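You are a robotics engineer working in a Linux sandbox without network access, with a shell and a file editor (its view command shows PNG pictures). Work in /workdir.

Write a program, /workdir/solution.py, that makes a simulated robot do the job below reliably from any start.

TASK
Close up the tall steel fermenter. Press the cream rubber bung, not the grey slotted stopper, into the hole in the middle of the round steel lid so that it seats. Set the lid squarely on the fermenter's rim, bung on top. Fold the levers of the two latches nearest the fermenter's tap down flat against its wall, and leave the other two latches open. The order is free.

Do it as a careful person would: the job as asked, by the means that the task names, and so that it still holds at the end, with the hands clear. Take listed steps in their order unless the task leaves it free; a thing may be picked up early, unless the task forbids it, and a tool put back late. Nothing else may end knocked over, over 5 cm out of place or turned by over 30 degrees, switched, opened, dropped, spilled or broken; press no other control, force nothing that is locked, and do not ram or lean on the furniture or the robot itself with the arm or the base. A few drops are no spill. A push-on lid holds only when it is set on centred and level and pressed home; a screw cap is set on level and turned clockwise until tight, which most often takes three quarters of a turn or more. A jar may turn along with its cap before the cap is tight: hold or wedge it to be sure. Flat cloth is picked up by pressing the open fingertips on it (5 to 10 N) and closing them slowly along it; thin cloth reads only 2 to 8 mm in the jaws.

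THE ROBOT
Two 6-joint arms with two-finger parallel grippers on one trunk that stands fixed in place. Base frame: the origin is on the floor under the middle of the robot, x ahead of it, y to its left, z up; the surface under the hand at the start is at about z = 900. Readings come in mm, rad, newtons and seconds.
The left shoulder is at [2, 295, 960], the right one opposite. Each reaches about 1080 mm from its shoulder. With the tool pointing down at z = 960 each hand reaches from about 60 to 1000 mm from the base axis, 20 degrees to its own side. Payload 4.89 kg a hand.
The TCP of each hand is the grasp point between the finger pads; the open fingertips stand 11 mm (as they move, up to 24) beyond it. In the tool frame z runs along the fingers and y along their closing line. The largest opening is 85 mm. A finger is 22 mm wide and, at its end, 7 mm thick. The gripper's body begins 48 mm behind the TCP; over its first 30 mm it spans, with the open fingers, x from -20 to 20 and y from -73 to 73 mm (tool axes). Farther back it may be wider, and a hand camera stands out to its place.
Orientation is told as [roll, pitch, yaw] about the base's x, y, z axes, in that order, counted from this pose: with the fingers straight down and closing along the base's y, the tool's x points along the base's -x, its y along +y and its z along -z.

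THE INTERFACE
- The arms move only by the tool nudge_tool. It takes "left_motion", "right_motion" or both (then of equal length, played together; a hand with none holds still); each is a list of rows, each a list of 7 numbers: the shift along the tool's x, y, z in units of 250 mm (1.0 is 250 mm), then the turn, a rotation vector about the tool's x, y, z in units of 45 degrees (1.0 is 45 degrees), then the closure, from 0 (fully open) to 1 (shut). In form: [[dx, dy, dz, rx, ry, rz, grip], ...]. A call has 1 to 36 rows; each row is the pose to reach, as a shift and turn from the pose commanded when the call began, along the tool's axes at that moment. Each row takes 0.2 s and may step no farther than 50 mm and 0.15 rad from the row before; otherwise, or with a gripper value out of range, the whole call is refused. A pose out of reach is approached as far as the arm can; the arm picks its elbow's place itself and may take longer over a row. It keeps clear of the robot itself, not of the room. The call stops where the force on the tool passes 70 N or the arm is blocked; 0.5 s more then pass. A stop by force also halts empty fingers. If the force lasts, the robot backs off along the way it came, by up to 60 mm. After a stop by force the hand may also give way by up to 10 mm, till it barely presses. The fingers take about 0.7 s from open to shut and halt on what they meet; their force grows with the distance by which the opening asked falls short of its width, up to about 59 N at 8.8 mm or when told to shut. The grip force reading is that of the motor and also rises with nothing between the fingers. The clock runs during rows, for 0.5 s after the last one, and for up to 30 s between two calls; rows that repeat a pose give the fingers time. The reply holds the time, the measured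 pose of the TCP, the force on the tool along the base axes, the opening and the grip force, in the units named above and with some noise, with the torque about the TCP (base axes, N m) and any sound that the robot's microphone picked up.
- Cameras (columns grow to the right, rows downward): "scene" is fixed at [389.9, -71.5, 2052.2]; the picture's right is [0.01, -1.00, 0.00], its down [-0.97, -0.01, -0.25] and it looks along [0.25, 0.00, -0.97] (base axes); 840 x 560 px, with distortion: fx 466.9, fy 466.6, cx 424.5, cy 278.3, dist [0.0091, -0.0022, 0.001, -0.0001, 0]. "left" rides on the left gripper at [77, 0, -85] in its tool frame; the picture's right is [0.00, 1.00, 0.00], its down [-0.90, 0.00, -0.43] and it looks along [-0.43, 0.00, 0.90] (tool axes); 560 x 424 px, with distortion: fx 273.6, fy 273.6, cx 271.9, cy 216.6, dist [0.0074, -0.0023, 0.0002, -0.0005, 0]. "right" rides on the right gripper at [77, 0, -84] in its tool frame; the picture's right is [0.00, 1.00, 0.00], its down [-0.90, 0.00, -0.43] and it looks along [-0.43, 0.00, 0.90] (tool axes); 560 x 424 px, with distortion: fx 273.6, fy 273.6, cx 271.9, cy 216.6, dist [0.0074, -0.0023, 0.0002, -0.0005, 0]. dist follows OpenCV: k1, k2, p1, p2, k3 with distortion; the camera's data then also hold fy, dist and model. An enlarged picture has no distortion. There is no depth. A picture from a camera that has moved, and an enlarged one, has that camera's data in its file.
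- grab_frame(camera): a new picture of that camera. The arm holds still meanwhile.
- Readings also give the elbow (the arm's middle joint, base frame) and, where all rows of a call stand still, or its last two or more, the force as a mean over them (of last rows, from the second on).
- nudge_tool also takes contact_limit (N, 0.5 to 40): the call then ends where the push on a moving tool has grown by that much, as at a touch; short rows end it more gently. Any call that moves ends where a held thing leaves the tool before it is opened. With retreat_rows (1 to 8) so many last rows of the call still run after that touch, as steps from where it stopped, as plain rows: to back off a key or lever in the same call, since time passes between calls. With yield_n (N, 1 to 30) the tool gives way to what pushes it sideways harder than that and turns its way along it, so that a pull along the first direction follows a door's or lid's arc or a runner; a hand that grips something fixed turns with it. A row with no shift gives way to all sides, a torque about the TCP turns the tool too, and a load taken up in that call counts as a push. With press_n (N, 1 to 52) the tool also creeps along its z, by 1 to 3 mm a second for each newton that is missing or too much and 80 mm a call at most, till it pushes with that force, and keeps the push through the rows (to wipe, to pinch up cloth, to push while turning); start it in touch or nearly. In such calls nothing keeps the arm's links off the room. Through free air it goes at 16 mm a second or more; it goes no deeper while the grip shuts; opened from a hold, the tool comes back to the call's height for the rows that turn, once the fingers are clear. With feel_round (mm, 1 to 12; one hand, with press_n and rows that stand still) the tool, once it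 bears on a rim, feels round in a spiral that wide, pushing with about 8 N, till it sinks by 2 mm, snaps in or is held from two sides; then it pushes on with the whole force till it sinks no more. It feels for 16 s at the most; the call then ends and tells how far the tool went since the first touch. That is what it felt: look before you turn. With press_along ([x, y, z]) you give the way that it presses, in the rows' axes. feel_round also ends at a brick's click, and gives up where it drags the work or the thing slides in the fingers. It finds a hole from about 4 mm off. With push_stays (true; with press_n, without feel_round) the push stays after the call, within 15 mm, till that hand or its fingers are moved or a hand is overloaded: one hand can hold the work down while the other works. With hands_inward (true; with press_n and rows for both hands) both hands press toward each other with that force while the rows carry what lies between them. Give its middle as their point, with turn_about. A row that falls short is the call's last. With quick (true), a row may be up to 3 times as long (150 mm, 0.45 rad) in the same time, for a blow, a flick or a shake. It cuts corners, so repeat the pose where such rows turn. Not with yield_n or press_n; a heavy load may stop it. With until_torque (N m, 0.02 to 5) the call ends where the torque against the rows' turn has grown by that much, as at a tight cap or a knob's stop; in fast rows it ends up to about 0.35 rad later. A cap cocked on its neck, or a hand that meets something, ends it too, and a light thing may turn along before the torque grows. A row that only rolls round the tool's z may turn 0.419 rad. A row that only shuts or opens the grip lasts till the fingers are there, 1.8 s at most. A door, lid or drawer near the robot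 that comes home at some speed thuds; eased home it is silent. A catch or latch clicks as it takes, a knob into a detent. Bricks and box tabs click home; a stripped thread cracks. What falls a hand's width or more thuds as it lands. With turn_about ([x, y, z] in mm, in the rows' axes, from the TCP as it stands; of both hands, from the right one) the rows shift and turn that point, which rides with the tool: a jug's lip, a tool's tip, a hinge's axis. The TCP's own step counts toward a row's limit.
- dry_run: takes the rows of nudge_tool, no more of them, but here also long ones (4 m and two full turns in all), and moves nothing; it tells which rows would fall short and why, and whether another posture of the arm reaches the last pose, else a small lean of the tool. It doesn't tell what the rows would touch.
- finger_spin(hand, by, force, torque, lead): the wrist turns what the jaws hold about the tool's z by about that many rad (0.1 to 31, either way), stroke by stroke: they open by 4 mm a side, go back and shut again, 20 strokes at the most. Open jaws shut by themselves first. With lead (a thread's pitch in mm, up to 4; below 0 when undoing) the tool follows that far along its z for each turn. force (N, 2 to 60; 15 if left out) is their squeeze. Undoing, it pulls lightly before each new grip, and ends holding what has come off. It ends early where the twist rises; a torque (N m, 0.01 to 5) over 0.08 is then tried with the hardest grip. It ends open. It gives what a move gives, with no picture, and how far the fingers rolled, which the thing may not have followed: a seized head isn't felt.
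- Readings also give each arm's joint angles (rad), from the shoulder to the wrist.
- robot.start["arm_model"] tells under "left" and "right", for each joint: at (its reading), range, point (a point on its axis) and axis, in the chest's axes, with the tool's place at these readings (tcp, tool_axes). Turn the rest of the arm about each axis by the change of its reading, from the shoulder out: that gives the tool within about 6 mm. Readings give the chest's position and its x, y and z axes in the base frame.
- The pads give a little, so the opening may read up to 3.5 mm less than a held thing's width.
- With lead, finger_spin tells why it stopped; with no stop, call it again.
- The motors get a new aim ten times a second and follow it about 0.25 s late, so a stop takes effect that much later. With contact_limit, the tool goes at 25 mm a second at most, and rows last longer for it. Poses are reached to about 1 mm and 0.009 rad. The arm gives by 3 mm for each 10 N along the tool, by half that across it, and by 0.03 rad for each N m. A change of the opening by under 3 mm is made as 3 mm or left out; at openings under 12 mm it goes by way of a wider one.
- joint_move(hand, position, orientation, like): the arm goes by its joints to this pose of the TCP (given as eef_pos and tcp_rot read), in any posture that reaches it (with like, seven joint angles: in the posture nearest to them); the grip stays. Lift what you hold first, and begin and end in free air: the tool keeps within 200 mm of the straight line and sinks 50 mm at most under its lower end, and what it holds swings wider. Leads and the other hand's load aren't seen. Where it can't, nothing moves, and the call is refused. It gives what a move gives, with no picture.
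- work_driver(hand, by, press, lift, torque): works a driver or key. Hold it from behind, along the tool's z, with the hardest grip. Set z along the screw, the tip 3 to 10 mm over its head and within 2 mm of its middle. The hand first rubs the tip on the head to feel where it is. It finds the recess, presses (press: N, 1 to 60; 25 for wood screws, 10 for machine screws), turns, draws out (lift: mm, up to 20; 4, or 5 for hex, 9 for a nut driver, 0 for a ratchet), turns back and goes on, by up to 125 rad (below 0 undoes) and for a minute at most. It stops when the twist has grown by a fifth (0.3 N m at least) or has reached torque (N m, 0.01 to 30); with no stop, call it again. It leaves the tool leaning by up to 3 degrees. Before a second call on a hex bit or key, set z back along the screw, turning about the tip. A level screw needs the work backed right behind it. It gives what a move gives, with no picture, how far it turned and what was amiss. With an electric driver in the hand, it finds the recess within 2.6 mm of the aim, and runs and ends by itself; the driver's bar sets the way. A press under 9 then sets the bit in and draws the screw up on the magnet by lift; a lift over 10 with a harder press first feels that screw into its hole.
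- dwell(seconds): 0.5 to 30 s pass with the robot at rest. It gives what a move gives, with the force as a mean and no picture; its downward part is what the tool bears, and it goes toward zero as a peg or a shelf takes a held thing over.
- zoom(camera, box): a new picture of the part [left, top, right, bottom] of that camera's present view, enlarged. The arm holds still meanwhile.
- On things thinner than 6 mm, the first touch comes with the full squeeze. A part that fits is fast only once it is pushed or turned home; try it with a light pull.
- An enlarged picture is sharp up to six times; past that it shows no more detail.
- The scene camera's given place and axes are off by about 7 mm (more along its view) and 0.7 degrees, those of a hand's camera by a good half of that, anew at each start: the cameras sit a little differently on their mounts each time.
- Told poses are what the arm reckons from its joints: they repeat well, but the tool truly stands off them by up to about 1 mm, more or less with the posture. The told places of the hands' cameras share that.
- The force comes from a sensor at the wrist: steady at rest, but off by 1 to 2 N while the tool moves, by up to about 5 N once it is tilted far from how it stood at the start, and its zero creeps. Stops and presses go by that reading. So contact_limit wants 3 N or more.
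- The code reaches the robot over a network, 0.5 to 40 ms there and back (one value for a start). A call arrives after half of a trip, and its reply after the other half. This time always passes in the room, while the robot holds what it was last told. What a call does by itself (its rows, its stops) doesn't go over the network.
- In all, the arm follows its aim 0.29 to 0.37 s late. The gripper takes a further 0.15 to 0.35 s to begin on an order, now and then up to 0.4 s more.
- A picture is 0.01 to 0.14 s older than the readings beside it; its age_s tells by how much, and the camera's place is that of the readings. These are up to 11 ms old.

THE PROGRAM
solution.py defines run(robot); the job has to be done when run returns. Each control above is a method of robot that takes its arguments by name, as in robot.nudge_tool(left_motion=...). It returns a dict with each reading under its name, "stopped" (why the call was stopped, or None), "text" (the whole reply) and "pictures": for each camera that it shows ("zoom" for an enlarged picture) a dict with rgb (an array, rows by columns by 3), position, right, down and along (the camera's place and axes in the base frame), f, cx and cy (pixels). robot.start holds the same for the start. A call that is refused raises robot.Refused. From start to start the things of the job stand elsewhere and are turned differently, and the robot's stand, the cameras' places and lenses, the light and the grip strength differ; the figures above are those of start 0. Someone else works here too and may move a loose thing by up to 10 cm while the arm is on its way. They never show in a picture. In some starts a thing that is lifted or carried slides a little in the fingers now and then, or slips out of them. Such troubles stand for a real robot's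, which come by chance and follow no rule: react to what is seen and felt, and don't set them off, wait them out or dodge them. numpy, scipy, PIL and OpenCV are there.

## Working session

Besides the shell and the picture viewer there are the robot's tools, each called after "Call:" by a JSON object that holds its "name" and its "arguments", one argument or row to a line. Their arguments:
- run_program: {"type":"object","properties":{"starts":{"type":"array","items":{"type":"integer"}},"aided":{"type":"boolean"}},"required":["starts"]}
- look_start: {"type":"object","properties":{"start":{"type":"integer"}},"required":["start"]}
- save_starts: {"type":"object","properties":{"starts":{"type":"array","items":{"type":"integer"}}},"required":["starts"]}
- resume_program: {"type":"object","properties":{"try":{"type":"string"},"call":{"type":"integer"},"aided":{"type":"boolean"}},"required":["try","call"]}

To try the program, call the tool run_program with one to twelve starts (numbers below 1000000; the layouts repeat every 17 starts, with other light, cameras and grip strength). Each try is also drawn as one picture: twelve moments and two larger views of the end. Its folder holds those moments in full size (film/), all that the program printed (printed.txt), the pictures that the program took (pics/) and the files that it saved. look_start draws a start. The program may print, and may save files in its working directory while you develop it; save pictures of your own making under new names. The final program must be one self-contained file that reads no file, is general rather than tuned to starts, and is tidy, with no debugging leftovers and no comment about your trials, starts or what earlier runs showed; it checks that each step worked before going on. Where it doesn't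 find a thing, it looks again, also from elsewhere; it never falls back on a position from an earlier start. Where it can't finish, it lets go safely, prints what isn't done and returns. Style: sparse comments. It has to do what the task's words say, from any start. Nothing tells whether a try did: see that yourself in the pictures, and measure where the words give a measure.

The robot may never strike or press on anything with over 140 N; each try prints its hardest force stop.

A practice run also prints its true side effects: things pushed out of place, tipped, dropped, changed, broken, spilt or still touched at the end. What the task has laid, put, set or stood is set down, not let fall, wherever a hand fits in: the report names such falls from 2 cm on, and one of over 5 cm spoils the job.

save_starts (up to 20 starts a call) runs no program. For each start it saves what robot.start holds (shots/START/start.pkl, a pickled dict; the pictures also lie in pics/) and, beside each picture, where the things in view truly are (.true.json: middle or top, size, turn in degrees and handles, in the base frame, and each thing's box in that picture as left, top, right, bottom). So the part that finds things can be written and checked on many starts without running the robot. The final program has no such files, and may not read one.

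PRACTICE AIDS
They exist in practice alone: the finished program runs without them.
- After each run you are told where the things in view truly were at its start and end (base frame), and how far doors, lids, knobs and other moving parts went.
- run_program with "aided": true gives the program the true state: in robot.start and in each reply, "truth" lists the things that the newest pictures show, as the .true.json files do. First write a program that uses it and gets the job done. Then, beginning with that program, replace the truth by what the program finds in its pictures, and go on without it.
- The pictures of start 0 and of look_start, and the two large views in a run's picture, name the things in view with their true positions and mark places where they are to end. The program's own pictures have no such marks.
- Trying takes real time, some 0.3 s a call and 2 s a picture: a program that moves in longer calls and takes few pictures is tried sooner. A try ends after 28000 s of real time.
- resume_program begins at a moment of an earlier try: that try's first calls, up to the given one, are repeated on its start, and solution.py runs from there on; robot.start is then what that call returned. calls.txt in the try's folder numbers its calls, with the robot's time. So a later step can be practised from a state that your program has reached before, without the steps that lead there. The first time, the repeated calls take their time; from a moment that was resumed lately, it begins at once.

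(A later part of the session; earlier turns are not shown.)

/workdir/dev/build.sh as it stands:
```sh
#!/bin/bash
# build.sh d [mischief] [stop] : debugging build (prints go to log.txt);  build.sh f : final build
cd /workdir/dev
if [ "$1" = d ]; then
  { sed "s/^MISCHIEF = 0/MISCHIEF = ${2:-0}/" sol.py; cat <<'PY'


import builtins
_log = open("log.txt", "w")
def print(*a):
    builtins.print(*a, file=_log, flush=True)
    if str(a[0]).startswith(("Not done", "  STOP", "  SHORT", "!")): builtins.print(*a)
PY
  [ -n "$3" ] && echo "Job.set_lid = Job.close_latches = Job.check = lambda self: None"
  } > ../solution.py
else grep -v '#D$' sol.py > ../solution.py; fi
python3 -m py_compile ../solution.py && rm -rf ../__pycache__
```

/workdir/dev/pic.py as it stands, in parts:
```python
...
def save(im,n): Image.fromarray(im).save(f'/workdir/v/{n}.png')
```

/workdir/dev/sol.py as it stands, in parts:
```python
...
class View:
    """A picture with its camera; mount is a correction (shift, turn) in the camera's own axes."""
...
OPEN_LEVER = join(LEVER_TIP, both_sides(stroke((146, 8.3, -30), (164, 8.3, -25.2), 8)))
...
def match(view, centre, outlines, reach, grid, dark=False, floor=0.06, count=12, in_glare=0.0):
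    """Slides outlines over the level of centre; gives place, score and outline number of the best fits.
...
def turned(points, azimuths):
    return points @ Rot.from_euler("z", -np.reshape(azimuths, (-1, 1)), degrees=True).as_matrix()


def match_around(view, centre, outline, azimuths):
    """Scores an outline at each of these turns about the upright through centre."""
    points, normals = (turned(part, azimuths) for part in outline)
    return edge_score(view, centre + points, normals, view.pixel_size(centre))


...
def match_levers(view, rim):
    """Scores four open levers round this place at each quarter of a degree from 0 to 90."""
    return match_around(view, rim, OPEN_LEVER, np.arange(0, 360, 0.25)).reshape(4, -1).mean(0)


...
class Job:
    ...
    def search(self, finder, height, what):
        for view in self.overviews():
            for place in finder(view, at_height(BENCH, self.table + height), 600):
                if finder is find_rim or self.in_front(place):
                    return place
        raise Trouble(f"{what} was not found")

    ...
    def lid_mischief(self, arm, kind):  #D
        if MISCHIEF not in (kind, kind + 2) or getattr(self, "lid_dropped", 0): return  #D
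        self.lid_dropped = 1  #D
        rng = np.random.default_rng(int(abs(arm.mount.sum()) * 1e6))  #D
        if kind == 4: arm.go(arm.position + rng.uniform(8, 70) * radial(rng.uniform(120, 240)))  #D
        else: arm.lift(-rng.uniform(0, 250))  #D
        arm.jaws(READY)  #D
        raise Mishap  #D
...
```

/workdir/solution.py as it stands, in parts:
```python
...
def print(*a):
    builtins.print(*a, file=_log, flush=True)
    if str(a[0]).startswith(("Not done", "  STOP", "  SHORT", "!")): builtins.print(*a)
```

Call:
{"name": "run_program", "arguments": {
  "starts": [101,104,107,110,113,116],
  "aided": true
}}

```text
start 101: the program ran to its end; ended at 401 s after 314 calls; force stops 0; side effects: none; picture: runs/037_start101/film.png
truly, at the start (base frame, mm): fermenter lid middle [452.0, 28.0, 915.0], turned 10.0 degrees; fermenter rim top [867.0, 37.0, 1217.0], turned -90.0 degrees; front right lid latch middle [779.0, -91.0, 1188.0], turned to 100.0 degrees (shut 0.0, open 100.0); front left lid latch middle [739.0, 125.0, 1188.0], turned to 100.0 degrees (shut 0.0, open 100.0); front left latch bail middle [731.0, 131.0, 1227.0], turned to -118.0 degrees (shut 0.0, open -118.0); front right latch bail middle [773.0, -99.0, 1227.0], turned to -118.0 degrees (shut 0.0, open -118.0)
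truly, at the end (base frame, mm): fermenter lid middle [868.0, 37.0, 1227.0], turned 87.0 degrees; fermenter rim top [867.0, 37.0, 1217.0], turned -90.0 degrees; front right lid latch middle [788.0, -77.0, 1164.0], turned to 0.0 degrees (shut 0.0, open 100.0); front left lid latch middle [753.0, 115.0, 1164.0], turned to 0.1 degrees (shut 0.0, open 100.0)
truly, parts that move: front right lid latch turns from 0 (shut) to 100 (open) degrees: 100 at the start, 0 to 100 on the way, 0 at the end; front left lid latch turns from 0 (shut) to 100 (open) degrees: 100 at the start, 0.1 to 100 on the way, 0.1 at the end; front left latch bail turns from 0 (shut) to -118 (open) degrees: -118 at the start, -118 to -0.1 on the way, -0.1 at the end; front right latch bail turns from 0 (shut) to -118 (open) degrees: -118 at the start, -118 to -0 on the way, -0 at the end; fermenter valve lever turns from 0 (shut) to 90 (open) degrees: 0 at the start, 0 to 0 on the way, 0 at the end; back left lid latch turns from 0 (shut) to 100 (open) degrees: 100 at the start, 39.4 to 100 on the way, 39.4 at the end; back left latch bail turns from 0 (shut) to -118 (open) degrees: -118 at the start, -118 to -46.4 on the way, -46.4 at the end; back right latch bail turns from 0 (shut) to -118 (open) degrees: -118 at the start, -118 to -117.4 on the way, -117.4 at the end
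! shoved [-44.4 -16.2   0. ]
! mishap 178.4 False
! mishap 259.8 True

start 104: the program ran to its end; ended at 248 s after 204 calls; force stops 0; side effects: none; picture: runs/037_start104/film.png
truly, at the start (base frame, mm): fermenter lid middle [507.0, -136.0, 915.0], turned -177.0 degrees; fermenter rim top [917.0, -63.0, 1217.0], turned -90.0 degrees; front right lid latch middle [829.0, -191.0, 1188.0], turned to 100.0 degrees (shut 0.0, open 100.0); front left lid latch middle [789.0, 25.0, 1188.0], turned to 100.0 degrees (shut 0.0, open 100.0); front left latch bail middle [781.0, 31.0, 1227.0], turned to -118.0 degrees (shut 0.0, open -118.0)
truly, at the end (base frame, mm): fermenter lid middle [919.0, -63.0, 1227.0], turned 154.0 degrees; fermenter rim top [917.0, -63.0, 1217.0], turned -90.0 degrees; front right lid latch middle [838.0, -177.0, 1164.0], turned to 0.0 degrees (shut 0.0, open 100.0); front left lid latch middle [803.0, 16.0, 1164.0], turned to 0.1 degrees (shut 0.0, open 100.0)
truly, parts that move: front right lid latch turns from 0 (shut) to 100 (open) degrees: 100 at the start, 0 to 100 on the way, 0 at the end; front left lid latch turns from 0 (shut) to 100 (open) degrees: 100 at the start, 0.1 to 100 on the way, 0.1 at the end; front left latch bail turns from 0 (shut) to -118 (open) degrees: -118 at the start, -118 to -0.1 on the way, -0.1 at the end; front right latch bail turns from 0 (shut) to -118 (open) degrees: -118 at the start, -118 to -0 on the way, -0 at the end; fermenter valve lever turns from 0 (shut) to 90 (open) degrees: 0 at the start, 0 to 0 on the way, -0 at the end; controller down key slides from 0 (shut) to 1 (open) mm: -0 at the start, -0 to -0 on the way, -0 at the end; back right latch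 bail turns from 0 (shut) to -118 (open) degrees: -118 at the start, -118 to -117.6 on the way, -117.6 at the end; back left latch bail turns from 0 (shut) to -118 (open) degrees: -118 at the start, -118 to -117.6 on the way, -117.6 at the end
! shoved [-39.5  -7.4   0. ]
! mishap 125.1 False
  SHORT right [ 923.9  -72.4 1360.2] [ 921.2  -72.9 1355.6]

start 107: the program ran to its end; ended at 145 s after 114 calls; force stops 0; side effects: fermenter lid on the floor; bung on the floor; fermenter lid was dropped, not set down; picture: runs/037_start107/film.png
truly, at the start (base frame, mm): fermenter lid middle [505.0, 37.0, 915.0], turned 87.0 degrees; fermenter rim top [917.0, 37.0, 1217.0], turned -90.0 degrees; front right lid latch middle [829.0, -91.0, 1188.0], turned to 100.0 degrees (shut 0.0, open 100.0); front left lid latch middle [789.0, 125.0, 1188.0], turned to 100.0 degrees (shut 0.0, open 100.0)
truly, at the end (base frame, mm): fermenter lid middle [316.0, -413.0, 28.0], turned 5.0 degrees; fermenter rim top [917.0, 37.0, 1217.0], turned -90.0 degrees; front right lid latch middle [829.0, -91.0, 1188.0], turned to 100.0 degrees (shut 0.0, open 100.0); front left lid latch middle [803.0, 115.0, 1164.0], turned to 0.0 degrees (shut 0.0, open 100.0)
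truly, parts that move: front right lid latch turns from 0 (shut) to 100 (open) degrees: 100 at the start, 100 to 100 on the way, 100 at the end; front left lid latch turns from 0 (shut) to 100 (open) degrees: 100 at the start, 0 to 100 on the way, 0 at the end; front left latch bail turns from 0 (shut) to -118 (open) degrees: -118 at the start, -118 to -0 on the way, -0 at the end; fermenter valve lever turns from 0 (shut) to 90 (open) degrees: 0 at the start, 0 to 1.2 on the way, 1.2 at the end; front right latch bail turns from 0 (shut) to -118 (open) degrees: -118 at the start, -118 to -118 on the way, -118 at the end; back left latch bail turns from 0 (shut) to -118 (open) degrees: -118 at the start, -118 to -118 on the way, -118 at the end; back left lid latch turns from 0 (shut) to 100 (open) degrees: 100 at the start, 100 to 100 on the way, 100 at the end; back right latch bail turns from 0 (shut) to -118 (open) degrees: -118 at the start, -118 to -118 on the way, -118 at the end
! shoved [ 66.  -44.8   0. ]
! mishap 108.3 False
Not done: setting the lid on, folding the latches, making sure that lid and bung still sit (the bung in the lid was not found).

start 110: the program ran to its end; ended at 255 s after 182 calls; force stops 0; side effects: none; picture: runs/037_start110/film.png
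truly, at the start (base frame, mm): fermenter lid middle [457.0, -169.0, 915.0], turned -86.0 degrees; fermenter rim top [867.0, -63.0, 1217.0], turned -90.0 degrees; front right lid latch middle [779.0, -191.0, 1188.0], turned to 100.0 degrees (shut 0.0, open 100.0); front left lid latch middle [739.0, 25.0, 1188.0], turned to 100.0 degrees (shut 0.0, open 100.0); front left latch bail middle [731.0, 31.0, 1227.0], turned to -118.0 degrees (shut 0.0, open -118.0)
truly, at the end (base frame, mm): fermenter lid middle [769.0, 21.0, 1222.0], turned -130.0 degrees; fermenter rim top [831.0, -70.0, 1217.0], turned -106.0 degrees; front right lid latch middle [711.0, -169.0, 1188.0], turned to 99.6 degrees (shut 0.0, open 100.0)
truly, parts that move: front right lid latch turns from 0 (shut) to 100 (open) degrees: 100 at the start, 99.6 to 100 on the way, 99.6 at the end; front left lid latch turns from 0 (shut) to 100 (open) degrees: 100 at the start, 0.1 to 100 on the way, 0.1 at the end; front left latch bail turns from 0 (shut) to -118 (open) degrees: -118 at the start, -118 to -0.1 on the way, -0.1 at the end; front right latch bail turns from 0 (shut) to -118 (open) degrees: -118 at the start, -118 to -117.5 on the way, -117.5 at the end; fermenter valve lever turns from 0 (shut) to 90 (open) degrees: 0 at the start, 0 to 0 on the way, 0 at the end; controller down key slides from 0 (shut) to 1 (open) mm: -0 at the start, -0 to -0 on the way, -0 at the end; controller set key slides from 0 (shut) to 1 (open) mm: -0 at the start, -0 to -0 on the way, -0 at the end; controller up key slides from 0 (shut) to 1 (open) mm: -0 at the start, -0 to -0 on the way, -0 at the end
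! shoved [ 49.7 -38.7   0. ]
! mishap 122.0 False
  STOP 144.8 stopped in row 5 (right hand): the held thing left the tool; the commanded pose is now the measured one
  STOP 169.5 stopped in row 6 (right hand): the held thing left the tool; the commanded pose is now the measured one
  STOP 193.7 stopped in row 6 (right hand): the held thing left the tool; the commanded pose is now the measured one
Not done: setting the lid on, folding the latches, making sure that lid and bung still sit (the lid would not sit on the rim).

start 113: the program ran to its end; ended at 245 s after 196 calls; force stops 0; side effects: none; picture: runs/037_start113/film.png
truly, at the start (base frame, mm): fermenter lid middle [459.0, -104.0, 915.0], turned -6.0 degrees; fermenter rim top [867.0, -63.0, 1217.0], turned -90.0 degrees; front right lid latch middle [779.0, -191.0, 1188.0], turned to 100.0 degrees (shut 0.0, open 100.0); front left lid latch middle [739.0, 25.0, 1188.0], turned to 100.0 degrees (shut 0.0, open 100.0); front left latch bail middle [731.0, 31.0, 1227.0], turned to -118.0 degrees (shut 0.0, open -118.0); front right latch bail middle [773.0, -199.0, 1227.0], turned to -118.0 degrees (shut 0.0, open -118.0); drilled bung middle [500.0, 130.0, 912.0], turned -90.0 degrees
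truly, at the end (base frame, mm): fermenter lid middle [867.0, -63.0, 1227.0], turned -41.0 degrees; fermenter rim top [867.0, -63.0, 1217.0], turned -90.0 degrees; front right lid latch middle [788.0, -177.0, 1164.0], turned to 0.0 degrees (shut 0.0, open 100.0); front left lid latch middle [753.0, 15.0, 1164.0], turned to 0.1 degrees (shut 0.0, open 100.0)
truly, parts that move: front right lid latch turns from 0 (shut) to 100 (open) degrees: 100 at the start, 0 to 100 on the way, 0 at the end; front left lid latch turns from 0 (shut) to 100 (open) degrees: 100 at the start, 0.1 to 100 on the way, 0.1 at the end; front left latch bail turns from 0 (shut) to -118 (open) degrees: -118 at the start, -118 to -0.1 on the way, -0.1 at the end; front right latch bail turns from 0 (shut) to -118 (open) degrees: -118 at the start, -118 to -0 on the way, -0 at the end; fermenter valve lever turns from 0 (shut) to 90 (open) degrees: 0 at the start, 0 to 0 on the way, 0 at the end; back left lid latch turns from 0 (shut) to 100 (open) degrees: 100 at the start, 99.6 to 100 on the way, 99.6 at the end; back left latch bail turns from 0 (shut) to -118 (open) degrees: -118 at the start, -118 to -117.6 on the way, -117.6 at the end; back right latch bail turns from 0 (shut) to -118 (open) degrees: -118 at the start, -118 to -117.6 on the way, -117.6 at the end
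! shoved [ -7.9 -15.1   0. ]
! mishap 128.8 False

start 116: the program ran to its end; ended at 335 s after 263 calls; force stops 0; side effects: none; picture: runs/037_start116/film.png
truly, at the start (base frame, mm): fermenter lid middle [455.0, -31.0, 915.0], turned -3.0 degrees; fermenter rim top [867.0, -13.0, 1217.0], turned -90.0 degrees; front right lid latch middle [779.0, -141.0, 1188.0], turned to 100.0 degrees (shut 0.0, open 100.0); front left lid latch middle [739.0, 75.0, 1188.0], turned to 100.0 degrees (shut 0.0, open 100.0); front left latch bail middle [731.0, 81.0, 1227.0], turned to -118.0 degrees (shut 0.0, open -118.0); front right latch bail middle [773.0, -149.0, 1227.0], turned to -118.0 degrees (shut 0.0, open -118.0)
truly, at the end (base frame, mm): fermenter lid middle [869.0, -12.0, 1227.0], turned -39.0 degrees; fermenter rim top [867.0, -13.0, 1217.0], turned -90.0 degrees; front right lid latch middle [788.0, -127.0, 1164.0], turned to 0.0 degrees (shut 0.0, open 100.0); front left lid latch middle [754.0, 65.0, 1164.0], turned to 0.1 degrees (shut 0.0, open 100.0)
truly, parts that move: front right lid latch turns from 0 (shut) to 100 (open) degrees: 100 at the start, 0 to 100 on the way, 0 at the end; front left lid latch turns from 0 (shut) to 100 (open) degrees: 100 at the start, 0.1 to 100 on the way, 0.1 at the end; front left latch bail turns from 0 (shut) to -118 (open) degrees: -118 at the start, -118 to -0.1 on the way, -0.1 at the end; front right latch bail turns from 0 (shut) to -118 (open) degrees: -118 at the start, -118 to -0 on the way, -0 at the end; fermenter valve lever turns from 0 (shut) to 90 (open) degrees: 0 at the start, 0 to 0 on the way, -0 at the end; back left lid latch turns from 0 (shut) to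 100 (open) degrees: 100 at the start, 99.5 to 100 on the way, 99.5 at the end; back left latch bail turns from 0 (shut) to -118 (open) degrees: -118 at the start, -118 to -117.4 on the way, -117.4 at the end; back right latch bail turns from 0 (shut) to -118 (open) degrees: -118 at the start, -118 to -117.4 on the way, -117.4 at the end
! shoved [-18.7 -37.    0. ]
! mishap 127.1 False
```

```bash
cd /workdir/runs; for s in 101 104 107 110 113 116; do echo == $s; grep -v -E '^     (hole|cream|rim|bung) |drilled bung' 037_start$s/log.txt | sed -n '/shoved/,/mishap/p' | cut -c1-170; done
```

```text
== 101
! shoved [-44.4 -16.2   0. ]
  lid over t=175.4 left [ 903.8   58.2 1312.3] [  0.1 -49.9 -23.3] F [ 0.7  0.1 -3.3] T [ 0. 20.  0.] w 35.5 g 52.6
! mishap 178.4 False
== 104
! shoved [-39.5  -7.4   0. ]
  lid over t=121.9 right [ 945.5  -60.5 1313.6] [  0.  -50.2  22. ] F [-0.9  0.2 -3.5] T [-9.  4. -4.] w 35.6 g 48.0
! mishap 125.1 False
== 107
! shoved [ 66.  -44.8   0. ]
  lid over t=104.9 left [ 842.1   84.  1315.2] [  0.  -49.9 -23.5] F [-3.8  0.7 -6.3] T [-15. -53.  14.] w 35.5 g 43.8
   108.3 heard: click
! mishap 108.3 False
== 110
! shoved [ 49.7 -38.7   0. ]
  lid over t=119.2 right [ 810.7  -29.  1312.2] [  0.1 -49.6  27.2] F [-2.7 -2.7 -3.5] T [ 16. -23.  19.] w 35.5 g 45.2
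   122.0 heard: click
! mishap 122.0 False
== 113
! shoved [ -7.9 -15.1   0. ]
  lid over t=125.6 right [ 868.1  -51.7 1314.2] [  0.1 -50.2  24.6] F [ 3.7  1.5 -4.1] T [-16.  41.  -2.] w 35.6 g 52.9
! mishap 128.8 False
== 116
! shoved [-18.7 -37.    0. ]
  lid over t=123.9 right [ 878.7   19.4 1313.5] [ -0.3 -49.9  28.5] F [ 0.   0.5 -4.6] T [-11.   3.   1.] w 35.6 g 48.9
! mishap 127.1 False
```

```bash
cd /workdir/runs; for s in 101 113; do echo == $s; grep -v -E '^     (hole|cream|rim|bung) ' 037_start$s/log.txt | sed -n '/lid up/,$p' | head -24| cut -c1-170; done; ls 037_start113/pics | head -150 | tail -50 | tr '\n' ' '; sed -n 80,110p 037_start113/calls.txt | tr '\n' ';'
```

```text
== 101
  lid up t=170.0 left [ 497.2   33.7 1315.1] [  0.  -50.3 -25.5] F [ 0.8 -0.3 -3.5] T [ 1. 19.  1.] w 35.5 g 52.1
      TRUE 170.0 fermenter lid [507.0, 29.0, 1275.0] 0 [1258.0, 1291.0]
      TRUE 170.0 drilled bung [507.0, 29.0, 1290.0] 0 [1277.0, 1302.0]
  OFFSET rim_outline [0. 0. 0.] [ 0.  -0.3  0. ] 0.88 2
  OFFSET lid_outline [-360.2   -2.    42.7] [-2.1 -6.8  0. ] 0.71 1
! shoved [-44.4 -16.2   0. ]
  lid over t=175.4 left [ 903.8   58.2 1312.3] [  0.1 -49.9 -23.3] F [ 0.7  0.1 -3.3] T [ 0. 20.  0.] w 35.5 g 52.6
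! mishap 178.4 False
      TRUE 185.8 fermenter lid [891.0, 49.0, 1239.0] 6 [1205.0, 1274.0]
  ALOFT (array([-15. ,  -4.3,   0. ]), array([-0.7, -0. ,  1. ]))
  lid touch [ 889.3   54.2 1262.3] t=194.4 left [ 889.4   55.  1274.4] [  0.1 -49.9 -24. ] F [0.8 0.2 2.2] T [ 2. 27.  0.] w 60.0 g 0.5
  lid touch [ 880.6   54.  1274.4] t=200.5 left [ 880.5   54.2 1273.6] [  0.5 -50.4 -24. ] F [ 1.  -0.5  1.9] T [ 7. 27.  6.] w 59.5 g 0.2
  lid gripped t=204.7 left [ 880.5   53.2 1277.5] [ -0.5 -49.7 -23.6] F [0.7 0.  1.2] T [ 3. 17.  0.] w 35.5 g 51.4
  lid lifted 5.1 t=207.6 left [ 881.4   52.9 1292.6] [ -0.7 -49.6 -23.5] F [ 0.8 -0.5 -4. ] T [ 1. 15.  5.] w 35.5 g 51.1
  lid up t=213.0 left [ 543.7   36.2 1314.9] [  0.  -49.9 -22.9] F [ 1.   0.1 -3.5] T [-2. 20. -1.] w 35.5 g 51.5
      TRUE 213.0 fermenter lid [554.0, 33.0, 1274.0] 3 [1248.0, 1299.0]
      TRUE 213.0 drilled bung [553.0, 33.0, 1289.0] 3 [1275.0, 1303.0]
  OFFSET rim_outline [0. 0. 0.] [-44.4 -16.    0. ] 0.88 2
      TRUE 213.0 drilled bung [553.0, 33.0, 1289.0] 3 [1275.0, 1302.0]
  OFFSET lid_outline [-315.2   -5.1   42.7] [1.7 0.7 0. ] 0.63 2
  lid over t=217.7 left [ 857.1   40.3 1314.1] [  0.2 -50.  -25.6] F [ 0.5 -0.1 -3.4] T [ 1. 19.  2.] w 35.5 g 51.5
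      TRUE 217.7 fermenter lid [867.0, 37.0, 1273.0] 3 [1247.0, 1299.0]
      TRUE 217.7 drilled bung [867.0, 37.0, 1288.0] 3 [1274.0, 1302.0]
  OFFSET lid_outline [-0.  -0.7 41.9] [2.4 2.2 0. ] 0.57 4
== 113
  lid up t=120.2 right [ 488.4 -102.7 1315.4] [ -0.4 -49.9  25. ] F [ 4.2  1.5 -5.3] T [-12.  34.   1.] w 35.6 g 52.1
      TRUE 120.2 fermenter lid [498.0, -99.0, 1276.0] 0 [1259.0, 1292.0]
      TRUE 120.2 drilled bung [498.0, -99.0, 1291.0] 0 [1278.0, 1303.0]
      TRUE 120.2 fermenter lid [498.0, -99.0, 1275.0] 0 [1259.0, 1292.0]
  OFFSET rim_outline [0. 0. 0.] [0.4 0.3 0. ] 0.87 2
  OFFSET lid_outline [-357.7  -45.8   42.6] [-13.5   9.2   0. ] 0.7 3
! shoved [ -7.9 -15.1   0. ]
  lid over t=125.6 right [ 868.1  -51.7 1314.2] [  0.1 -50.2  24.6] F [ 3.7  1.5 -4.1] T [-16.  41.  -2.] w 35.6 g 52.9
! mishap 128.8 False
      TRUE 136.1 fermenter lid [869.0, -61.0, 1227.0] 0 [1211.0, 1242.0]
  ALOFT (array([ -5.7, -13.3,   0. ]), array([-0.6, -0.1,  1. ]))
  lid touch [ 862.1  -64.5 1262.7] t=146.7 right [ 861.9  -64.6 1262.4] [  0.1 -49.9  23.9] F [4.1 2.  0.9] T [-21.  35.  -5.] w 60.4 g 0.2
  lid gripped t=151.0 right [ 862.6  -64.1 1266.9] [  0.1 -50.1  23.9] F [4.1 2.1 0.1] T [-17.  39.  -2.] w 35.6 g 51.9
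  lid lifted 4.3 t=153.9 right [ 862.   -64.4 1281.6] [  0.1 -50.   23.9] F [ 4.1  1.6 -4.4] T [-13.  39.  -2.] w 35.6 g 51.6
  lid up t=159.8 right [ 511.1  -98.1 1314.3] [  0.1 -50.   24.4] F [ 3.9  2.1 -4.1] T [-20.  41.  -5.] w 35.6 g 51.5
      TRUE 159.8 fermenter lid [518.0, -95.0, 1274.0] 0 [1258.0, 1291.0]
      TRUE 159.8 drilled bung [518.0, -95.0, 1289.0] 0 [1277.0, 1302.0]
  OFFSET rim_outline [0. 0. 0.] [ -7.9 -15.1   0. ] 0.87 2
      TRUE 159.8 drilled bung [518.0, -95.0, 1290.0] 0 [1277.0, 1302.0]
  OFFSET lid_outline [-349.2  -32.1   41.1] [-1.3 -0.6  0. ] 0.69 3
  lid over t=164.9 right [ 861.6  -66.5 1315.9] [ -0.2 -50.1  24.1] F [ 3.6  1.1 -4.9] T [-8. 29.  3.] w 35.6 g 52.0
      TRUE 164.9 fermenter lid [869.0, -64.0, 1276.0] 0 [1260.0, 1292.0]
      TRUE 164.9 drilled bung [869.0, -64.0, 1291.0] 0 [1278.0, 1304.0]
  OFFSET lid_outline [ 0.2 -1.4 42.7] [1.2 0.7 0. ] 0.75 2
103_zoom.json 103_zoom.png 118_scene.json 118_scene.png 119_zoom.json 119_zoom.png 120_scene.json 120_scene.png 121_zoom.json 121_zoom.png 130_scene.json 130_scene.png 131_zoom.json 131_zoom.png 145_scene.json 145_scene.png 146_zoom.json 146_zoom.png 147_scene.json 147_scene.png 148_zoom.json 148_zoom.png 150_scene.json 150_scene.png 151_zoom.json 151_zoom.png 153_scene.json 153_scene.png 154_zoom.json 154_zoom.png 157_scene.json 157_scene.png 158_zoom.json 158_zoom.png 162_scene.json 162_scene.png 163_zoom.json 163_zoom.png 164_scene.json 164_scene.png 165_zoom.json 165_zoom.png 166_scene.json 166_scene.png 167_zoom.json 167_zoom.png 168_scene.json 168_scene.png 169_zoom.json 169_zoom.png 80 91.7 s zoom;81 93.4 s nudge_tool;82 96.1 s nudge_tool;83 96.2 s grab_frame;84 96.4 s zoom;85 98.1 s nudge_tool;86 98.2 s grab_frame;87 98.4 s zoom;88 99.7 s nudge_tool;89 103.2 s nudge_tool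;90 106.1 s nudge_tool;91 107.8 s nudge_tool;92 109.1 s nudge_tool;93 110.1 s dwell;94 112.0 s nudge_tool;95 113.9 s nudge_tool;96 115.0 s dwell;97 116.3 s nudge_tool;98 120.2 s nudge_tool;99 120.2 s grab_frame;100 120.3 s zoom;101 120.9 s grab_frame;102 121.0 s zoom;103 125.6 s nudge_tool;104 126.9 s nudge_tool;105 128.8 s nudge_tool;106 130.1 s nudge_tool;107 131.6 s nudge_tool;108 136.1 s nudge_tool;109 136.1 s grab_frame;110 136.2 s zoom;
```

```bash
cd /workdir/dev; sed -i 's/if MISCHIEF not in (kind, kind + 2) or/if MISCHIEF not in (kind, 5 if kind == 3 else kind) or/' sol.py; ./build.sh d 6; grep -n 'MISCHIEF' ../solution.py
```

```text
10:MISCHIEF = 6  #D
799:        if MISCHIEF not in (1, 2, 5) or getattr(self, "dropped", 0): return  #D
803:        arm.go(at_height(spot, arm.position[2] + 5 + 15 * (MISCHIEF > 1)), arm.sideways(rng.uniform(-70, -45)) if MISCHIEF > 1 else tool(rng.uniform(-90, 90)))  #D
1091:        if MISCHIEF != kind or getattr(self, "shoved", 0): return  #D
1099:        if MISCHIEF not in (kind, 5 if kind == 3 else kind) or getattr(self, "lid_dropped", 0): return  #D
```

Call:
{"name": "run_program", "arguments": {
  "starts": [101,107,110,113,116],
  "aided": true
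}}

```text
start 101: the program ran to its end; ended at 207 s after 176 calls; force stops 0; side effects: none; picture: runs/038_start101/film.png
truly, at the start (base frame, mm): fermenter lid middle [452.0, 28.0, 915.0], turned 10.0 degrees; fermenter rim top [867.0, 37.0, 1217.0], turned -90.0 degrees; front right lid latch middle [779.0, -91.0, 1188.0], turned to 100.0 degrees (shut 0.0, open 100.0); front left lid latch middle [739.0, 125.0, 1188.0], turned to 100.0 degrees (shut 0.0, open 100.0); front left latch bail middle [731.0, 131.0, 1227.0], turned to -118.0 degrees (shut 0.0, open -118.0); front right latch bail middle [773.0, -99.0, 1227.0], turned to -118.0 degrees (shut 0.0, open -118.0)
truly, at the end (base frame, mm): fermenter lid middle [869.0, 38.0, 1227.0], turned 50.0 degrees; fermenter rim top [867.0, 37.0, 1217.0], turned -90.0 degrees; front right lid latch middle [788.0, -77.0, 1164.0], turned to 0.0 degrees (shut 0.0, open 100.0); front left lid latch middle [753.0, 115.0, 1164.0], turned to 0.1 degrees (shut 0.0, open 100.0)
truly, parts that move: front right lid latch turns from 0 (shut) to 100 (open) degrees: 100 at the start, 0 to 100 on the way, 0 at the end; front left lid latch turns from 0 (shut) to 100 (open) degrees: 100 at the start, 0.1 to 100 on the way, 0.1 at the end; front left latch bail turns from 0 (shut) to -118 (open) degrees: -118 at the start, -118 to -0.1 on the way, -0.1 at the end; front right latch bail turns from 0 (shut) to -118 (open) degrees: -118 at the start, -118 to -0 on the way, -0 at the end; fermenter valve lever turns from 0 (shut) to 90 (open) degrees: 0 at the start, 0 to 0 on the way, 0 at the end; back right latch bail turns from 0 (shut) to -118 (open) degrees: -118 at the start, -118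 to -117.8 on the way, -117.8 at the end; back left latch bail turns from 0 (shut) to -118 (open) degrees: -118 at the start, -118 to -117.8 on the way, -117.8 at the end; back right lid latch turns from 0 (shut) to 100 (open) degrees: 100 at the start, 99.8 to 100 on the way, 99.8 at the end
! shoved [70.3 25.8  0. ]

start 107: the program ran to its end; ended at 201 s after 170 calls; force stops 0; side effects: none; picture: runs/038_start107/film.png
truly, at the start (base frame, mm): fermenter lid middle [505.0, 37.0, 915.0], turned 87.0 degrees; fermenter rim top [917.0, 37.0, 1217.0], turned -90.0 degrees; front right lid latch middle [829.0, -91.0, 1188.0], turned to 100.0 degrees (shut 0.0, open 100.0); front left lid latch middle [789.0, 125.0, 1188.0], turned to 100.0 degrees (shut 0.0, open 100.0)
truly, at the end (base frame, mm): fermenter lid middle [917.0, 38.0, 1227.0], turned 123.0 degrees; fermenter rim top [917.0, 37.0, 1217.0], turned -90.0 degrees; front right lid latch middle [838.0, -77.0, 1164.0], turned to 0.0 degrees (shut 0.0, open 100.0); front left lid latch middle [804.0, 115.0, 1164.0], turned to 0.1 degrees (shut 0.0, open 100.0)
truly, parts that move: front right lid latch turns from 0 (shut) to 100 (open) degrees: 100 at the start, 0 to 100 on the way, 0 at the end; front left lid latch turns from 0 (shut) to 100 (open) degrees: 100 at the start, 0.1 to 100 on the way, 0.1 at the end; front left latch bail turns from 0 (shut) to -118 (open) degrees: -118 at the start, -118 to -0.1 on the way, -0.1 at the end; fermenter valve lever turns from 0 (shut) to 90 (open) degrees: 0 at the start, 0 to 0 on the way, -0 at the end; front right latch bail turns from 0 (shut) to -118 (open) degrees: -118 at the start, -118 to -0 on the way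, -0 at the end; back left latch bail turns from 0 (shut) to -118 (open) degrees: -118 at the start, -118 to -117.7 on the way, -117.7 at the end; back right latch bail turns from 0 (shut) to -118 (open) degrees: -118 at the start, -118 to -117.7 on the way, -117.7 at the end; back left lid latch turns from 0 (shut) to 100 (open) degrees: 100 at the start, 99.7 to 100 on the way, 99.7 at the end
! shoved [20.3  6.4  0. ]

start 110: the program ran to its end; ended at 217 s after 192 calls; force stops 0; side effects: none; picture: runs/038_start110/film.png
truly, at the start (base frame, mm): fermenter lid middle [457.0, -169.0, 915.0], turned -86.0 degrees; fermenter rim top [867.0, -63.0, 1217.0], turned -90.0 degrees; front right lid latch middle [779.0, -191.0, 1188.0], turned to 100.0 degrees (shut 0.0, open 100.0); front left lid latch middle [739.0, 25.0, 1188.0], turned to 100.0 degrees (shut 0.0, open 100.0); front left latch bail middle [731.0, 31.0, 1227.0], turned to -118.0 degrees (shut 0.0, open -118.0)
truly, at the end (base frame, mm): fermenter lid middle [868.0, -63.0, 1227.0], turned -115.0 degrees; fermenter rim top [867.0, -63.0, 1217.0], turned -90.0 degrees; front right lid latch middle [788.0, -177.0, 1164.0], turned to 0.0 degrees (shut 0.0, open 100.0); front left lid latch middle [753.0, 15.0, 1164.0], turned to 0.1 degrees (shut 0.0, open 100.0)
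truly, parts that move: front right lid latch turns from 0 (shut) to 100 (open) degrees: 100 at the start, 0 to 100 on the way, 0 at the end; front left lid latch turns from 0 (shut) to 100 (open) degrees: 100 at the start, 0.1 to 100 on the way, 0.1 at the end; front left latch bail turns from 0 (shut) to -118 (open) degrees: -118 at the start, -118 to -0.1 on the way, -0.1 at the end; front right latch bail turns from 0 (shut) to -118 (open) degrees: -118 at the start, -118 to -0 on the way, -0 at the end; fermenter valve lever turns from 0 (shut) to 90 (open) degrees: 0 at the start, 0 to 0 on the way, 0 at the end; controller down key slides from 0 (shut) to 1 (open) mm: -0 at the start, -0 to -0 on the way, -0 at the end; controller set key slides from 0 (shut) to 1 (open) mm: -0 at the start, -0 to -0 on the way, -0 at the end; controller up key slides from 0 (shut) to 1 (open) mm: -0 at the start, -0 to -0 on the way, -0 at the end
! shoved [23.3 26.9  0. ]

start 113: the program ran to its end; ended at 227 s after 194 calls; force stops 0; side effects: none; picture: runs/038_start113/film.png
truly, at the start (base frame, mm): fermenter lid middle [459.0, -104.0, 915.0], turned -6.0 degrees; fermenter rim top [867.0, -63.0, 1217.0], turned -90.0 degrees; front right lid latch middle [779.0, -191.0, 1188.0], turned to 100.0 degrees (shut 0.0, open 100.0); front left lid latch middle [739.0, 25.0, 1188.0], turned to 100.0 degrees (shut 0.0, open 100.0); front left latch bail middle [731.0, 31.0, 1227.0], turned to -118.0 degrees (shut 0.0, open -118.0); front right latch bail middle [773.0, -199.0, 1227.0], turned to -118.0 degrees (shut 0.0, open -118.0); drilled bung middle [500.0, 130.0, 912.0], turned -90.0 degrees
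truly, at the end (base frame, mm): fermenter lid middle [869.0, -62.0, 1227.0], turned -40.0 degrees; fermenter rim top [867.0, -63.0, 1217.0], turned -90.0 degrees; front right lid latch middle [788.0, -177.0, 1164.0], turned to 0.0 degrees (shut 0.0, open 100.0); front left lid latch middle [753.0, 15.0, 1164.0], turned to 0.1 degrees (shut 0.0, open 100.0)
truly, parts that move: front right lid latch turns from 0 (shut) to 100 (open) degrees: 100 at the start, 0 to 100 on the way, 0 at the end; front left lid latch turns from 0 (shut) to 100 (open) degrees: 100 at the start, 0.1 to 100 on the way, 0.1 at the end; front left latch bail turns from 0 (shut) to -118 (open) degrees: -118 at the start, -118 to -0.1 on the way, -0.1 at the end; front right latch bail turns from 0 (shut) to -118 (open) degrees: -118 at the start, -118 to -0 on the way, -0 at the end; fermenter valve lever turns from 0 (shut) to 90 (open) degrees: 0 at the start, 0 to 0 on the way, -0 at the end; back left lid latch turns from 0 (shut) to 100 (open) degrees: 100 at the start, 54.7 to 100 on the way, 54.7 at the end; back left latch bail turns from 0 (shut) to -118 (open) degrees: -118 at the start, -118 to -64.5 on the way, -64.5 at the end; back right latch bail turns from 0 (shut) to -118 (open) degrees: -118 at the start, -118 to -117.5 on the way, -117.5 at the end
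! shoved [-23.3 -22.6   0. ]

start 116: the program ran to its end; ended at 278 s after 228 calls; force stops 0; side effects: none; picture: runs/038_start116/film.png
truly, at the start (base frame, mm): fermenter lid middle [455.0, -31.0, 915.0], turned -3.0 degrees; fermenter rim top [867.0, -13.0, 1217.0], turned -90.0 degrees; front right lid latch middle [779.0, -141.0, 1188.0], turned to 100.0 degrees (shut 0.0, open 100.0); front left lid latch middle [739.0, 75.0, 1188.0], turned to 100.0 degrees (shut 0.0, open 100.0); front left latch bail middle [731.0, 81.0, 1227.0], turned to -118.0 degrees (shut 0.0, open -118.0); front right latch bail middle [773.0, -149.0, 1227.0], turned to -118.0 degrees (shut 0.0, open -118.0)
truly, at the end (base frame, mm): fermenter lid middle [869.0, -13.0, 1227.0], turned -74.0 degrees; fermenter rim top [867.0, -13.0, 1217.0], turned -90.0 degrees; front right lid latch middle [788.0, -127.0, 1164.0], turned to 0.0 degrees (shut 0.0, open 100.0); front left lid latch middle [753.0, 65.0, 1164.0], turned to 0.1 degrees (shut 0.0, open 100.0)
truly, parts that move: front right lid latch turns from 0 (shut) to 100 (open) degrees: 100 at the start, 0 to 100 on the way, 0 at the end; front left lid latch turns from 0 (shut) to 100 (open) degrees: 100 at the start, 0.1 to 100 on the way, 0.1 at the end; front left latch bail turns from 0 (shut) to -118 (open) degrees: -118 at the start, -118 to -0.1 on the way, -0.1 at the end; front right latch bail turns from 0 (shut) to -118 (open) degrees: -118 at the start, -118 to -0 on the way, -0 at the end; fermenter valve lever turns from 0 (shut) to 90 (open) degrees: 0 at the start, 0 to 0 on the way, -0 at the end; back left lid latch turns from 0 (shut) to 100 (open) degrees: 100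 at the start, 99.7 to 100 on the way, 99.7 at the end; back left latch bail turns from 0 (shut) to -118 (open) degrees: -118 at the start, -118 to -117.7 on the way, -117.7 at the end; back right latch bail turns from 0 (shut) to -118 (open) degrees: -118 at the start, -118 to -117.7 on the way, -117.7 at the end
! shoved [55.5 -7.9  0. ]
! mishap 140.6 True
```

```bash
cd /workdir/dev; cat pic.py | head -30; cat > t20.py <<'E'
import re,glob,json,sys,numpy as np,time
from PIL import Image
import sol
from sol import *
def load(p):
    d=json.load(open(p+'.json')); d['rgb']=np.array(Image.open(p+'.png').convert('RGB')); return d
num=lambda s:np.array([float(x) for x in s.split()])
for d in sorted(glob.glob('../runs/020_start*')+glob.glob('../runs/030_start*')+glob.glob('../runs/038_start*')):
    try: log=open(d+'/log.txt').read()
    except: continue
    calls=[l.split() for l in open(d+'/calls.txt') if l[0].isdigit()]
    rim=None
    for l in log.splitlines():
        if l.startswith('  RIM'):
            b=re.findall(r'\[([^\]]*)\]',l); rim=num(b[1]); lat=num(b[2]); sh=''
        if l.startswith('  OFFSET rim'): rim=rim+num(re.findall(r'\[([^\]]*)\]',l)[1])
        if l.startswith('! shoved'): rim=rim-num(re.findall(r'\[([^\]]*)\]',l)[0]); sh=l
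        if l.startswith('  lid over'):
            t=float(re.search(r't=([\d.]+)',l).group(1))
            z=[int(c[0]) for c in calls if c[3]=='zoom' and float(c[1])>=t][0]
            cand=[p for p in glob.glob(d+'/pics/*_zoom.png')]
            # pictures are numbered by call
            p=d+'/pics/%03d_zoom'%z
            try: v=View(load(p))
            except Exception as e: print(d,'nopic',z); continue
            t0=time.time()
            pts,nor=(turned(part,lat).reshape(-1,3) for part in OPEN_LEVER)
            f=match(v,rim,[(pts,nor)],110,0.7)
            print(d[8:],[(np.round(p-rim,1)[:2].tolist(),round(s,2)) for p,s,k in f[:2]],'here',match_levers(v,rim).max().round(2),match_around(v,rim,OPEN_LEVER,lat).round(2).tolist(),sh,round(time.time()-t0,1)); sh=''
E
python3 t20.py
```

```text
import json,glob,numpy as np,cv2
from PIL import Image
def load(run,n):
    f=sorted(glob.glob(f'/workdir/runs/{run}*/pics/{n:03d}_*.png' if isinstance(n,int) else f'/workdir/runs/{run}*/pics/{n}*.png'))[0]
    return loadf(f)
def loadf(f):
    p=json.load(open(f[:-4]+'.json'))
    for k in('position','right','down','along','dist'):
        if k in p:p[k]=np.array(p[k],float)
    p['rgb']=np.array(Image.open(f).convert('RGB'));return p
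def project(pic,P):
    d=np.asarray(P,float)-pic['position']
    z=d@pic['along']
    return np.stack([pic['cx']+pic['f']*(d@pic['right'])/z,pic['cy']+pic.get('fy',pic['f'])*(d@pic['down'])/z],-1)
def plane(pic,o,a,b,ra,rb,k,grid=10):
    A,B=np.meshgrid(np.arange(ra[0],ra[1],1/k),np.arange(rb[1],rb[0],-1/k))
    uv=project(pic,np.array(o)+A[...,None]*np.array(a)+B[...,None]*np.array(b)).astype(np.float32)
    im=cv2.remap(pic['rgb'],uv[...,0],uv[...,1],cv2.INTER_CUBIC)
    if grid:
        o=im.copy()
        for x in range(int(np.ceil(ra[0]/grid))*grid,int(ra[1]),grid):
            X=int((x-ra[0])*k);cv2.line(o,(X,0),(X,9999),(255,255,0),1);cv2.putText(im,str(x),(X+2,10),0,.35,(255,0,0))
        for y in range(int(np.ceil(rb[0]/grid))*grid,int(rb[1]),grid):
            Y=int((rb[1]-y)*k);cv2.line(o,(0,Y),(9999,Y),(255,255,0),1);cv2.putText(im,str(y),(2,Y-2),0,.35,(255,0,0))
        im=cv2.addWeighted(im,.75,o,.25,0)
    return im
def save(im,n): Image.fromarray(im).save(f'/workdir/v/{n}.png')
../runs/020_start111 nopic 193
020_start112 [([-1.1, -0.4], 0.66), ([-14.1, 10.6], 0.42)] here 0.58 [0.6899999976158142, 0.6000000238418579, 0.47999998927116394, 0.5299999713897705]  0.3
../runs/020_start115 nopic 220
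../runs/020_start116 nopic 193
../runs/030_start202 nopic 87
../runs/030_start316 nopic 87
../runs/030_start324 nopic 105
../runs/030_start325 nopic 102
030_start329 [([-110.6, -110.6], 0.0), ([-110.6, -109.9], 0.0)] here 0.03 [0.0, 0.03999999910593033, 0.0, 0.019999999552965164]  0.9
../runs/030_start334 nopic 102
../runs/038_start101 nopic 87
038_start101 [([-0.2, 0.1], 0.34), ([12.0, -10.7], 0.26)] here 0.43 [0.699999988079071, 0.7099999785423279, 0.25, 0.05000000074505806] ! shoved [70.3 25.8  0. ] 0.3
../runs/038_start107 nopic 87
038_start107 [([-0.0, 0.5], 0.37), ([11.8, -10.8], 0.33)] here 0.42 [0.6399999856948853, 0.8100000023841858, 0.12999999523162842, 0.12999999523162842] ! shoved [20.3  6.4  0. ] 0.2
../runs/038_start110 nopic 102
../runs/038_start110 nopic 116
../runs/038_start113 nopic 105
038_start113 [([0.3, -0.1], 0.61), ([11.9, -9.2], 0.46)] here 0.58 [0.6899999976158142, 0.7799999713897705, 0.3700000047683716, 0.44999998807907104] ! shoved [-23.3 -22.6   0. ] 0.1
../runs/038_start116 nopic 105
038_start116 [([-1.0, 1.4], 0.55), ([11.7, -10.1], 0.39)] here 0.49 [0.6200000047683716, 0.5699999928474426, 0.33000001311302185, 0.4399999976158142] ! shoved [55.5 -7.9  0. ] 0.2
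../runs/038_start116 nopic 159
```

```bash
cd /workdir/dev; ls ../runs/038_start101/pics | grep zoom.png | tr '\n' ' '; cat ../runs/038_start101/pics/$(ls ../runs/038_start101/pics | grep zoom.json | tail -1); head -5 ../runs/038_start101/calls.txt; grep -c zoom ../runs/038_start101/calls.txt;  ls ../runs/038_start101/pics | grep -c zoom.png
```

```text
008_zoom.png 011_zoom.png 015_zoom.png 018_zoom.png 021_zoom.png 025_zoom.png 029_zoom.png 033_zoom.png 037_zoom.png 044_zoom.png 047_zoom.png 051_zoom.png 060_zoom.png 074_zoom.png 079_zoom.png 082_zoom.png 099_zoom.png 101_zoom.png 104_zoom.png 107_zoom.png 114_zoom.png 116_zoom.png 119_zoom.png 122_zoom.png 126_zoom.png 129_zoom.png 133_zoom.png 139_zoom.png 141_zoom.png 143_zoom.png 145_zoom.png 147_zoom.png 150_zoom.png 168_zoom.png 170_zoom.png 172_zoom.png 174_zoom.png 177_zoom.png 194_zoom.png 196_zoom.png 198_zoom.png 200_zoom.png {"position": [322.5, 29.4, 2048.4], "right": [-0.0226, -0.9997, 0.0], "down": [-0.9505, 0.0215, -0.31], "along": [0.3099, -0.007, -0.9507], "f": 1232.2, "cx": 440.0, "cy": 613.0, "age_s": 0.022}1 2.5 s nudge_tool
2 5.4 s nudge_tool
3 5.4 s grab_frame
4 5.6 s grab_frame
5 5.8 s grab_frame
42
42
```

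```bash
cd /workdir/dev; python3 - <<'E'
s=open('t20.py').read()
s=s.replace("""            z=[int(c[0]) for c in calls if c[3]=='zoom' and float(c[1])>=t][0]
            cand=[p for p in glob.glob(d+'/pics/*_zoom.png')]
            # pictures are numbered by call
            p=d+'/pics/%03d_zoom'%z
""","""            z=sum(c[3]=='zoom' and float(c[1])<t for c in calls)
            p=sorted(glob.glob(d+'/pics/*_zoom.png'))[z][:-4]
""").replace("match_around(v,rim,OPEN_LEVER,lat).round(2).tolist()","(100*match_around(v,rim,OPEN_LEVER,lat)).astype(int)").replace("'../runs/020_start*'","'../runs/0[12][089]_start*'")
s=s.replace("            print(d[8:]","            print(p[-8:-5],d[8:]")
open('t20.py','w').write(s)
E
python3 t20.py
```

```text
111 018_start106 [([0.7, -0.7], 0.51), ([13.0, -10.3], 0.38)] here 0.47 [22 84 38 44]  0.3
129 018_start106 [([0.9, -0.8], 0.4), ([6.1, -5.5], 0.38)] here 0.39 [25 86 12 30]  0.2
200 018_start106 [([1.0, -0.8], 0.45), ([21.0, 3.5], 0.39)] here 0.42 [26 86 17 39]  0.2
111 018_start107 [([-2.7, -2.1], 0.48), ([12.2, -10.1], 0.37)] here 0.39 [46 14 38 42]  0.2
129 018_start107 [([12.3, -9.7], 0.39), ([-2.0, -1.9], 0.37)] here 0.31 [56  9 19 31]  0.2
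132 018_start108 [([0.1, -0.7], 0.64), ([-8.9, -12.8], 0.38)] here 0.59 [59 57 59 56]  0.1
151 018_start108 [([-0.5, -0.6], 0.46), ([6.2, -5.8], 0.37)] here 0.45 [63 49 29 31]  0.2
132 018_start109 [([1.0, -1.0], 0.57), ([10.3, 11.0], 0.34)] here 0.51 [21 59 54 66]  0.2
151 018_start109 [([1.2, -1.4], 0.48), ([7.9, -6.8], 0.39)] here 0.38 [14 64 30 43]  0.2
222 019_start110 [([1.3, -0.9], 0.34), ([5.3, -4.1], 0.3)] here 0.33 [ 4 68 15 36]  0.1
260 019_start113 [([-56.9, -107.9], 0.34), ([-0.6, -0.7], 0.31)] here 0.29 [ 3 70 18 19]  0.2
223 019_start114 [([30.0, 23.2], 0.32), ([-0.8, -1.6], 0.32)] here 0.32 [17 43 16 15]  0.2
222 020_start111 [([-0.4, -0.5], 0.39), ([11.4, -10.6], 0.35)] here 0.37 [32 67 23 23]  0.2
203 020_start112 [([7.3, 17.5], 0.31), ([-0.7, 1.4], 0.31)] here 0.29 [59 19  7 14]  0.2
251 020_start115 [([-0.6, -1.4], 0.37), ([16.3, 4.8], 0.34)] here 0.34 [25 72 13 21]  0.2
222 020_start116 [([0.7, -0.6], 0.34), ([6.8, -8.5], 0.33)] here 0.32 [21 64 23 19]  0.2Traceback (most recent call last):
  File "/workdir/dev/t20.py", line 16, in <module>
    if l.startswith('  OFFSET rim'): rim=rim+num(re.findall(r'\[([^\]]*)\]',l)[1])
                                         ~~~^~~~~~~~~~~~~~~~~~~~~~~~~~~~~~~~~~~~~~
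TypeError: unsupported operand type(s) for +: 'NoneType' and 'float'
```

```bash
cd /workdir/dev; python3 - <<'E'
s=open('t20.py').read()
s=s.replace("    rim=None\n","    rim=None\n    if '  RIM' not in log: continue\n")
s=s.replace("            t0=time.time()\n","            t0=time.time(); CASES.append((p,rim.copy(),lat.copy(),sh))\n").replace("num=lambda","CASES=[]\nnum=lambda").replace("'../runs/0[12][089]_start*'","'../runs/0[12][6-90]_start*'").replace("+glob.glob('../runs/038_start*')","+glob.glob('../runs/038_start*')")
s+="\nimport pickle; pickle.dump(CASES,open('over.pkl','wb'))\n"
open('t20.py','w').write(s)
E
python3 t20.py | tail -19; python3 - <<'E'
import pickle
from PIL import Image
C=pickle.load(open('/workdir/dev/over.pkl','rb')); print(len(C))
sel=[c for c in C if '/030_' in c[0]]
im=Image.new('RGB',(1680,1120//3*2+2))
for i,c in enumerate(sel[:6]): im.paste(Image.open(c[0]+'.png').resize((560,373)),(i%3*560,i//3*374))
im.save('/workdir/v/over.png')
E
```

```text
251 020_start115 [([-0.6, -1.4], 0.37), ([16.3, 4.8], 0.34)] here 0.34 [25 72 13 21]  0.3
222 020_start116 [([0.7, -0.6], 0.34), ([6.8, -8.5], 0.33)] here 0.32 [21 64 23 19]  0.3
103 030_start202 [([-0.9, 0.4], 0.47), ([8.3, -7.1], 0.43)] here 0.46 [37 84 27 33]  0.3
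102 030_start316 [([-0.0, 0.6], 0.51), ([8.4, -7.0], 0.4)] here 0.51 [61 82 28 31]  0.2
124 030_start324 [([1.2, -0.9], 0.33), ([23.0, 1.8], 0.31)] here 0.29 [ 5 67 15 20]  0.3
121 030_start325 [([-0.1, 0.8], 0.37), ([12.5, -11.5], 0.32)] here 0.36 [24 72 20 24]  0.3
223 030_start329 [([0.1, -1.2], 0.36), ([31.5, 18.0], 0.3)] here 0.31 [19 66 21 13]  0.2
120 030_start334 [([0.2, -1.2], 0.46), ([6.8, -6.5], 0.39)] here 0.44 [41 56 31 37]  0.2
104 038_start101 [([66.4, 25.0], 0.37), ([58.0, 13.5], 0.3)] here 0.25 [ 5 24 13 15] ! shoved [70.3 25.8  0. ] 0.3
119 038_start101 [([2.8, -78.5], 0.31), ([23.1, 18.2], 0.31)] here 0.29 [19 15  7 18]  0.3
104 038_start107 [([19.5, 6.9], 0.55), ([31.7, -3.6], 0.43)] here 0.27 [30 16 11 19] ! shoved [20.3  6.4  0. ] 0.3
119 038_start107 [([-0.4, -0.0], 0.47), ([11.6, -10.1], 0.44)] here 0.46 [58 85 17 24]  0.3
120 038_start110 [([24.0, 25.4], 0.4), ([33.8, 17.5], 0.31)] here 0.21 [ 6 11  5 16] ! shoved [23.3 26.9  0. ] 0.2
135 038_start110 [([1.3, -1.3], 0.36), ([-103.7, 3.2], 0.3)] here 0.34 [ 3 64 25 38]  0.2
124 038_start113 [([-10.4, -32.0], 0.33), ([-0.0, -20.4], 0.33)] here 0.3 [13 29 17 13] ! shoved [-23.3 -22.6   0. ] 0.2
139 038_start113 [([0.5, -0.6], 0.31), ([11.2, -11.2], 0.31)] here 0.29 [ 3 76 24 11]  0.2
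124 038_start116 [([53.6, -7.9], 0.38), ([38.9, -2.2], 0.33)] here 0.25 [16 15 17 10] ! shoved [55.5 -7.9  0. ] 0.3
139 038_start116 [([23.2, 1.3], 0.32), ([37.0, -7.6], 0.3)] here 0.27 [19 23 32 14]  0.3
184 038_start116 [([28.9, -6.1], 0.31), ([21.9, 0.9], 0.3)] here 0.3 [21 28 23 10]  0.3
45
```

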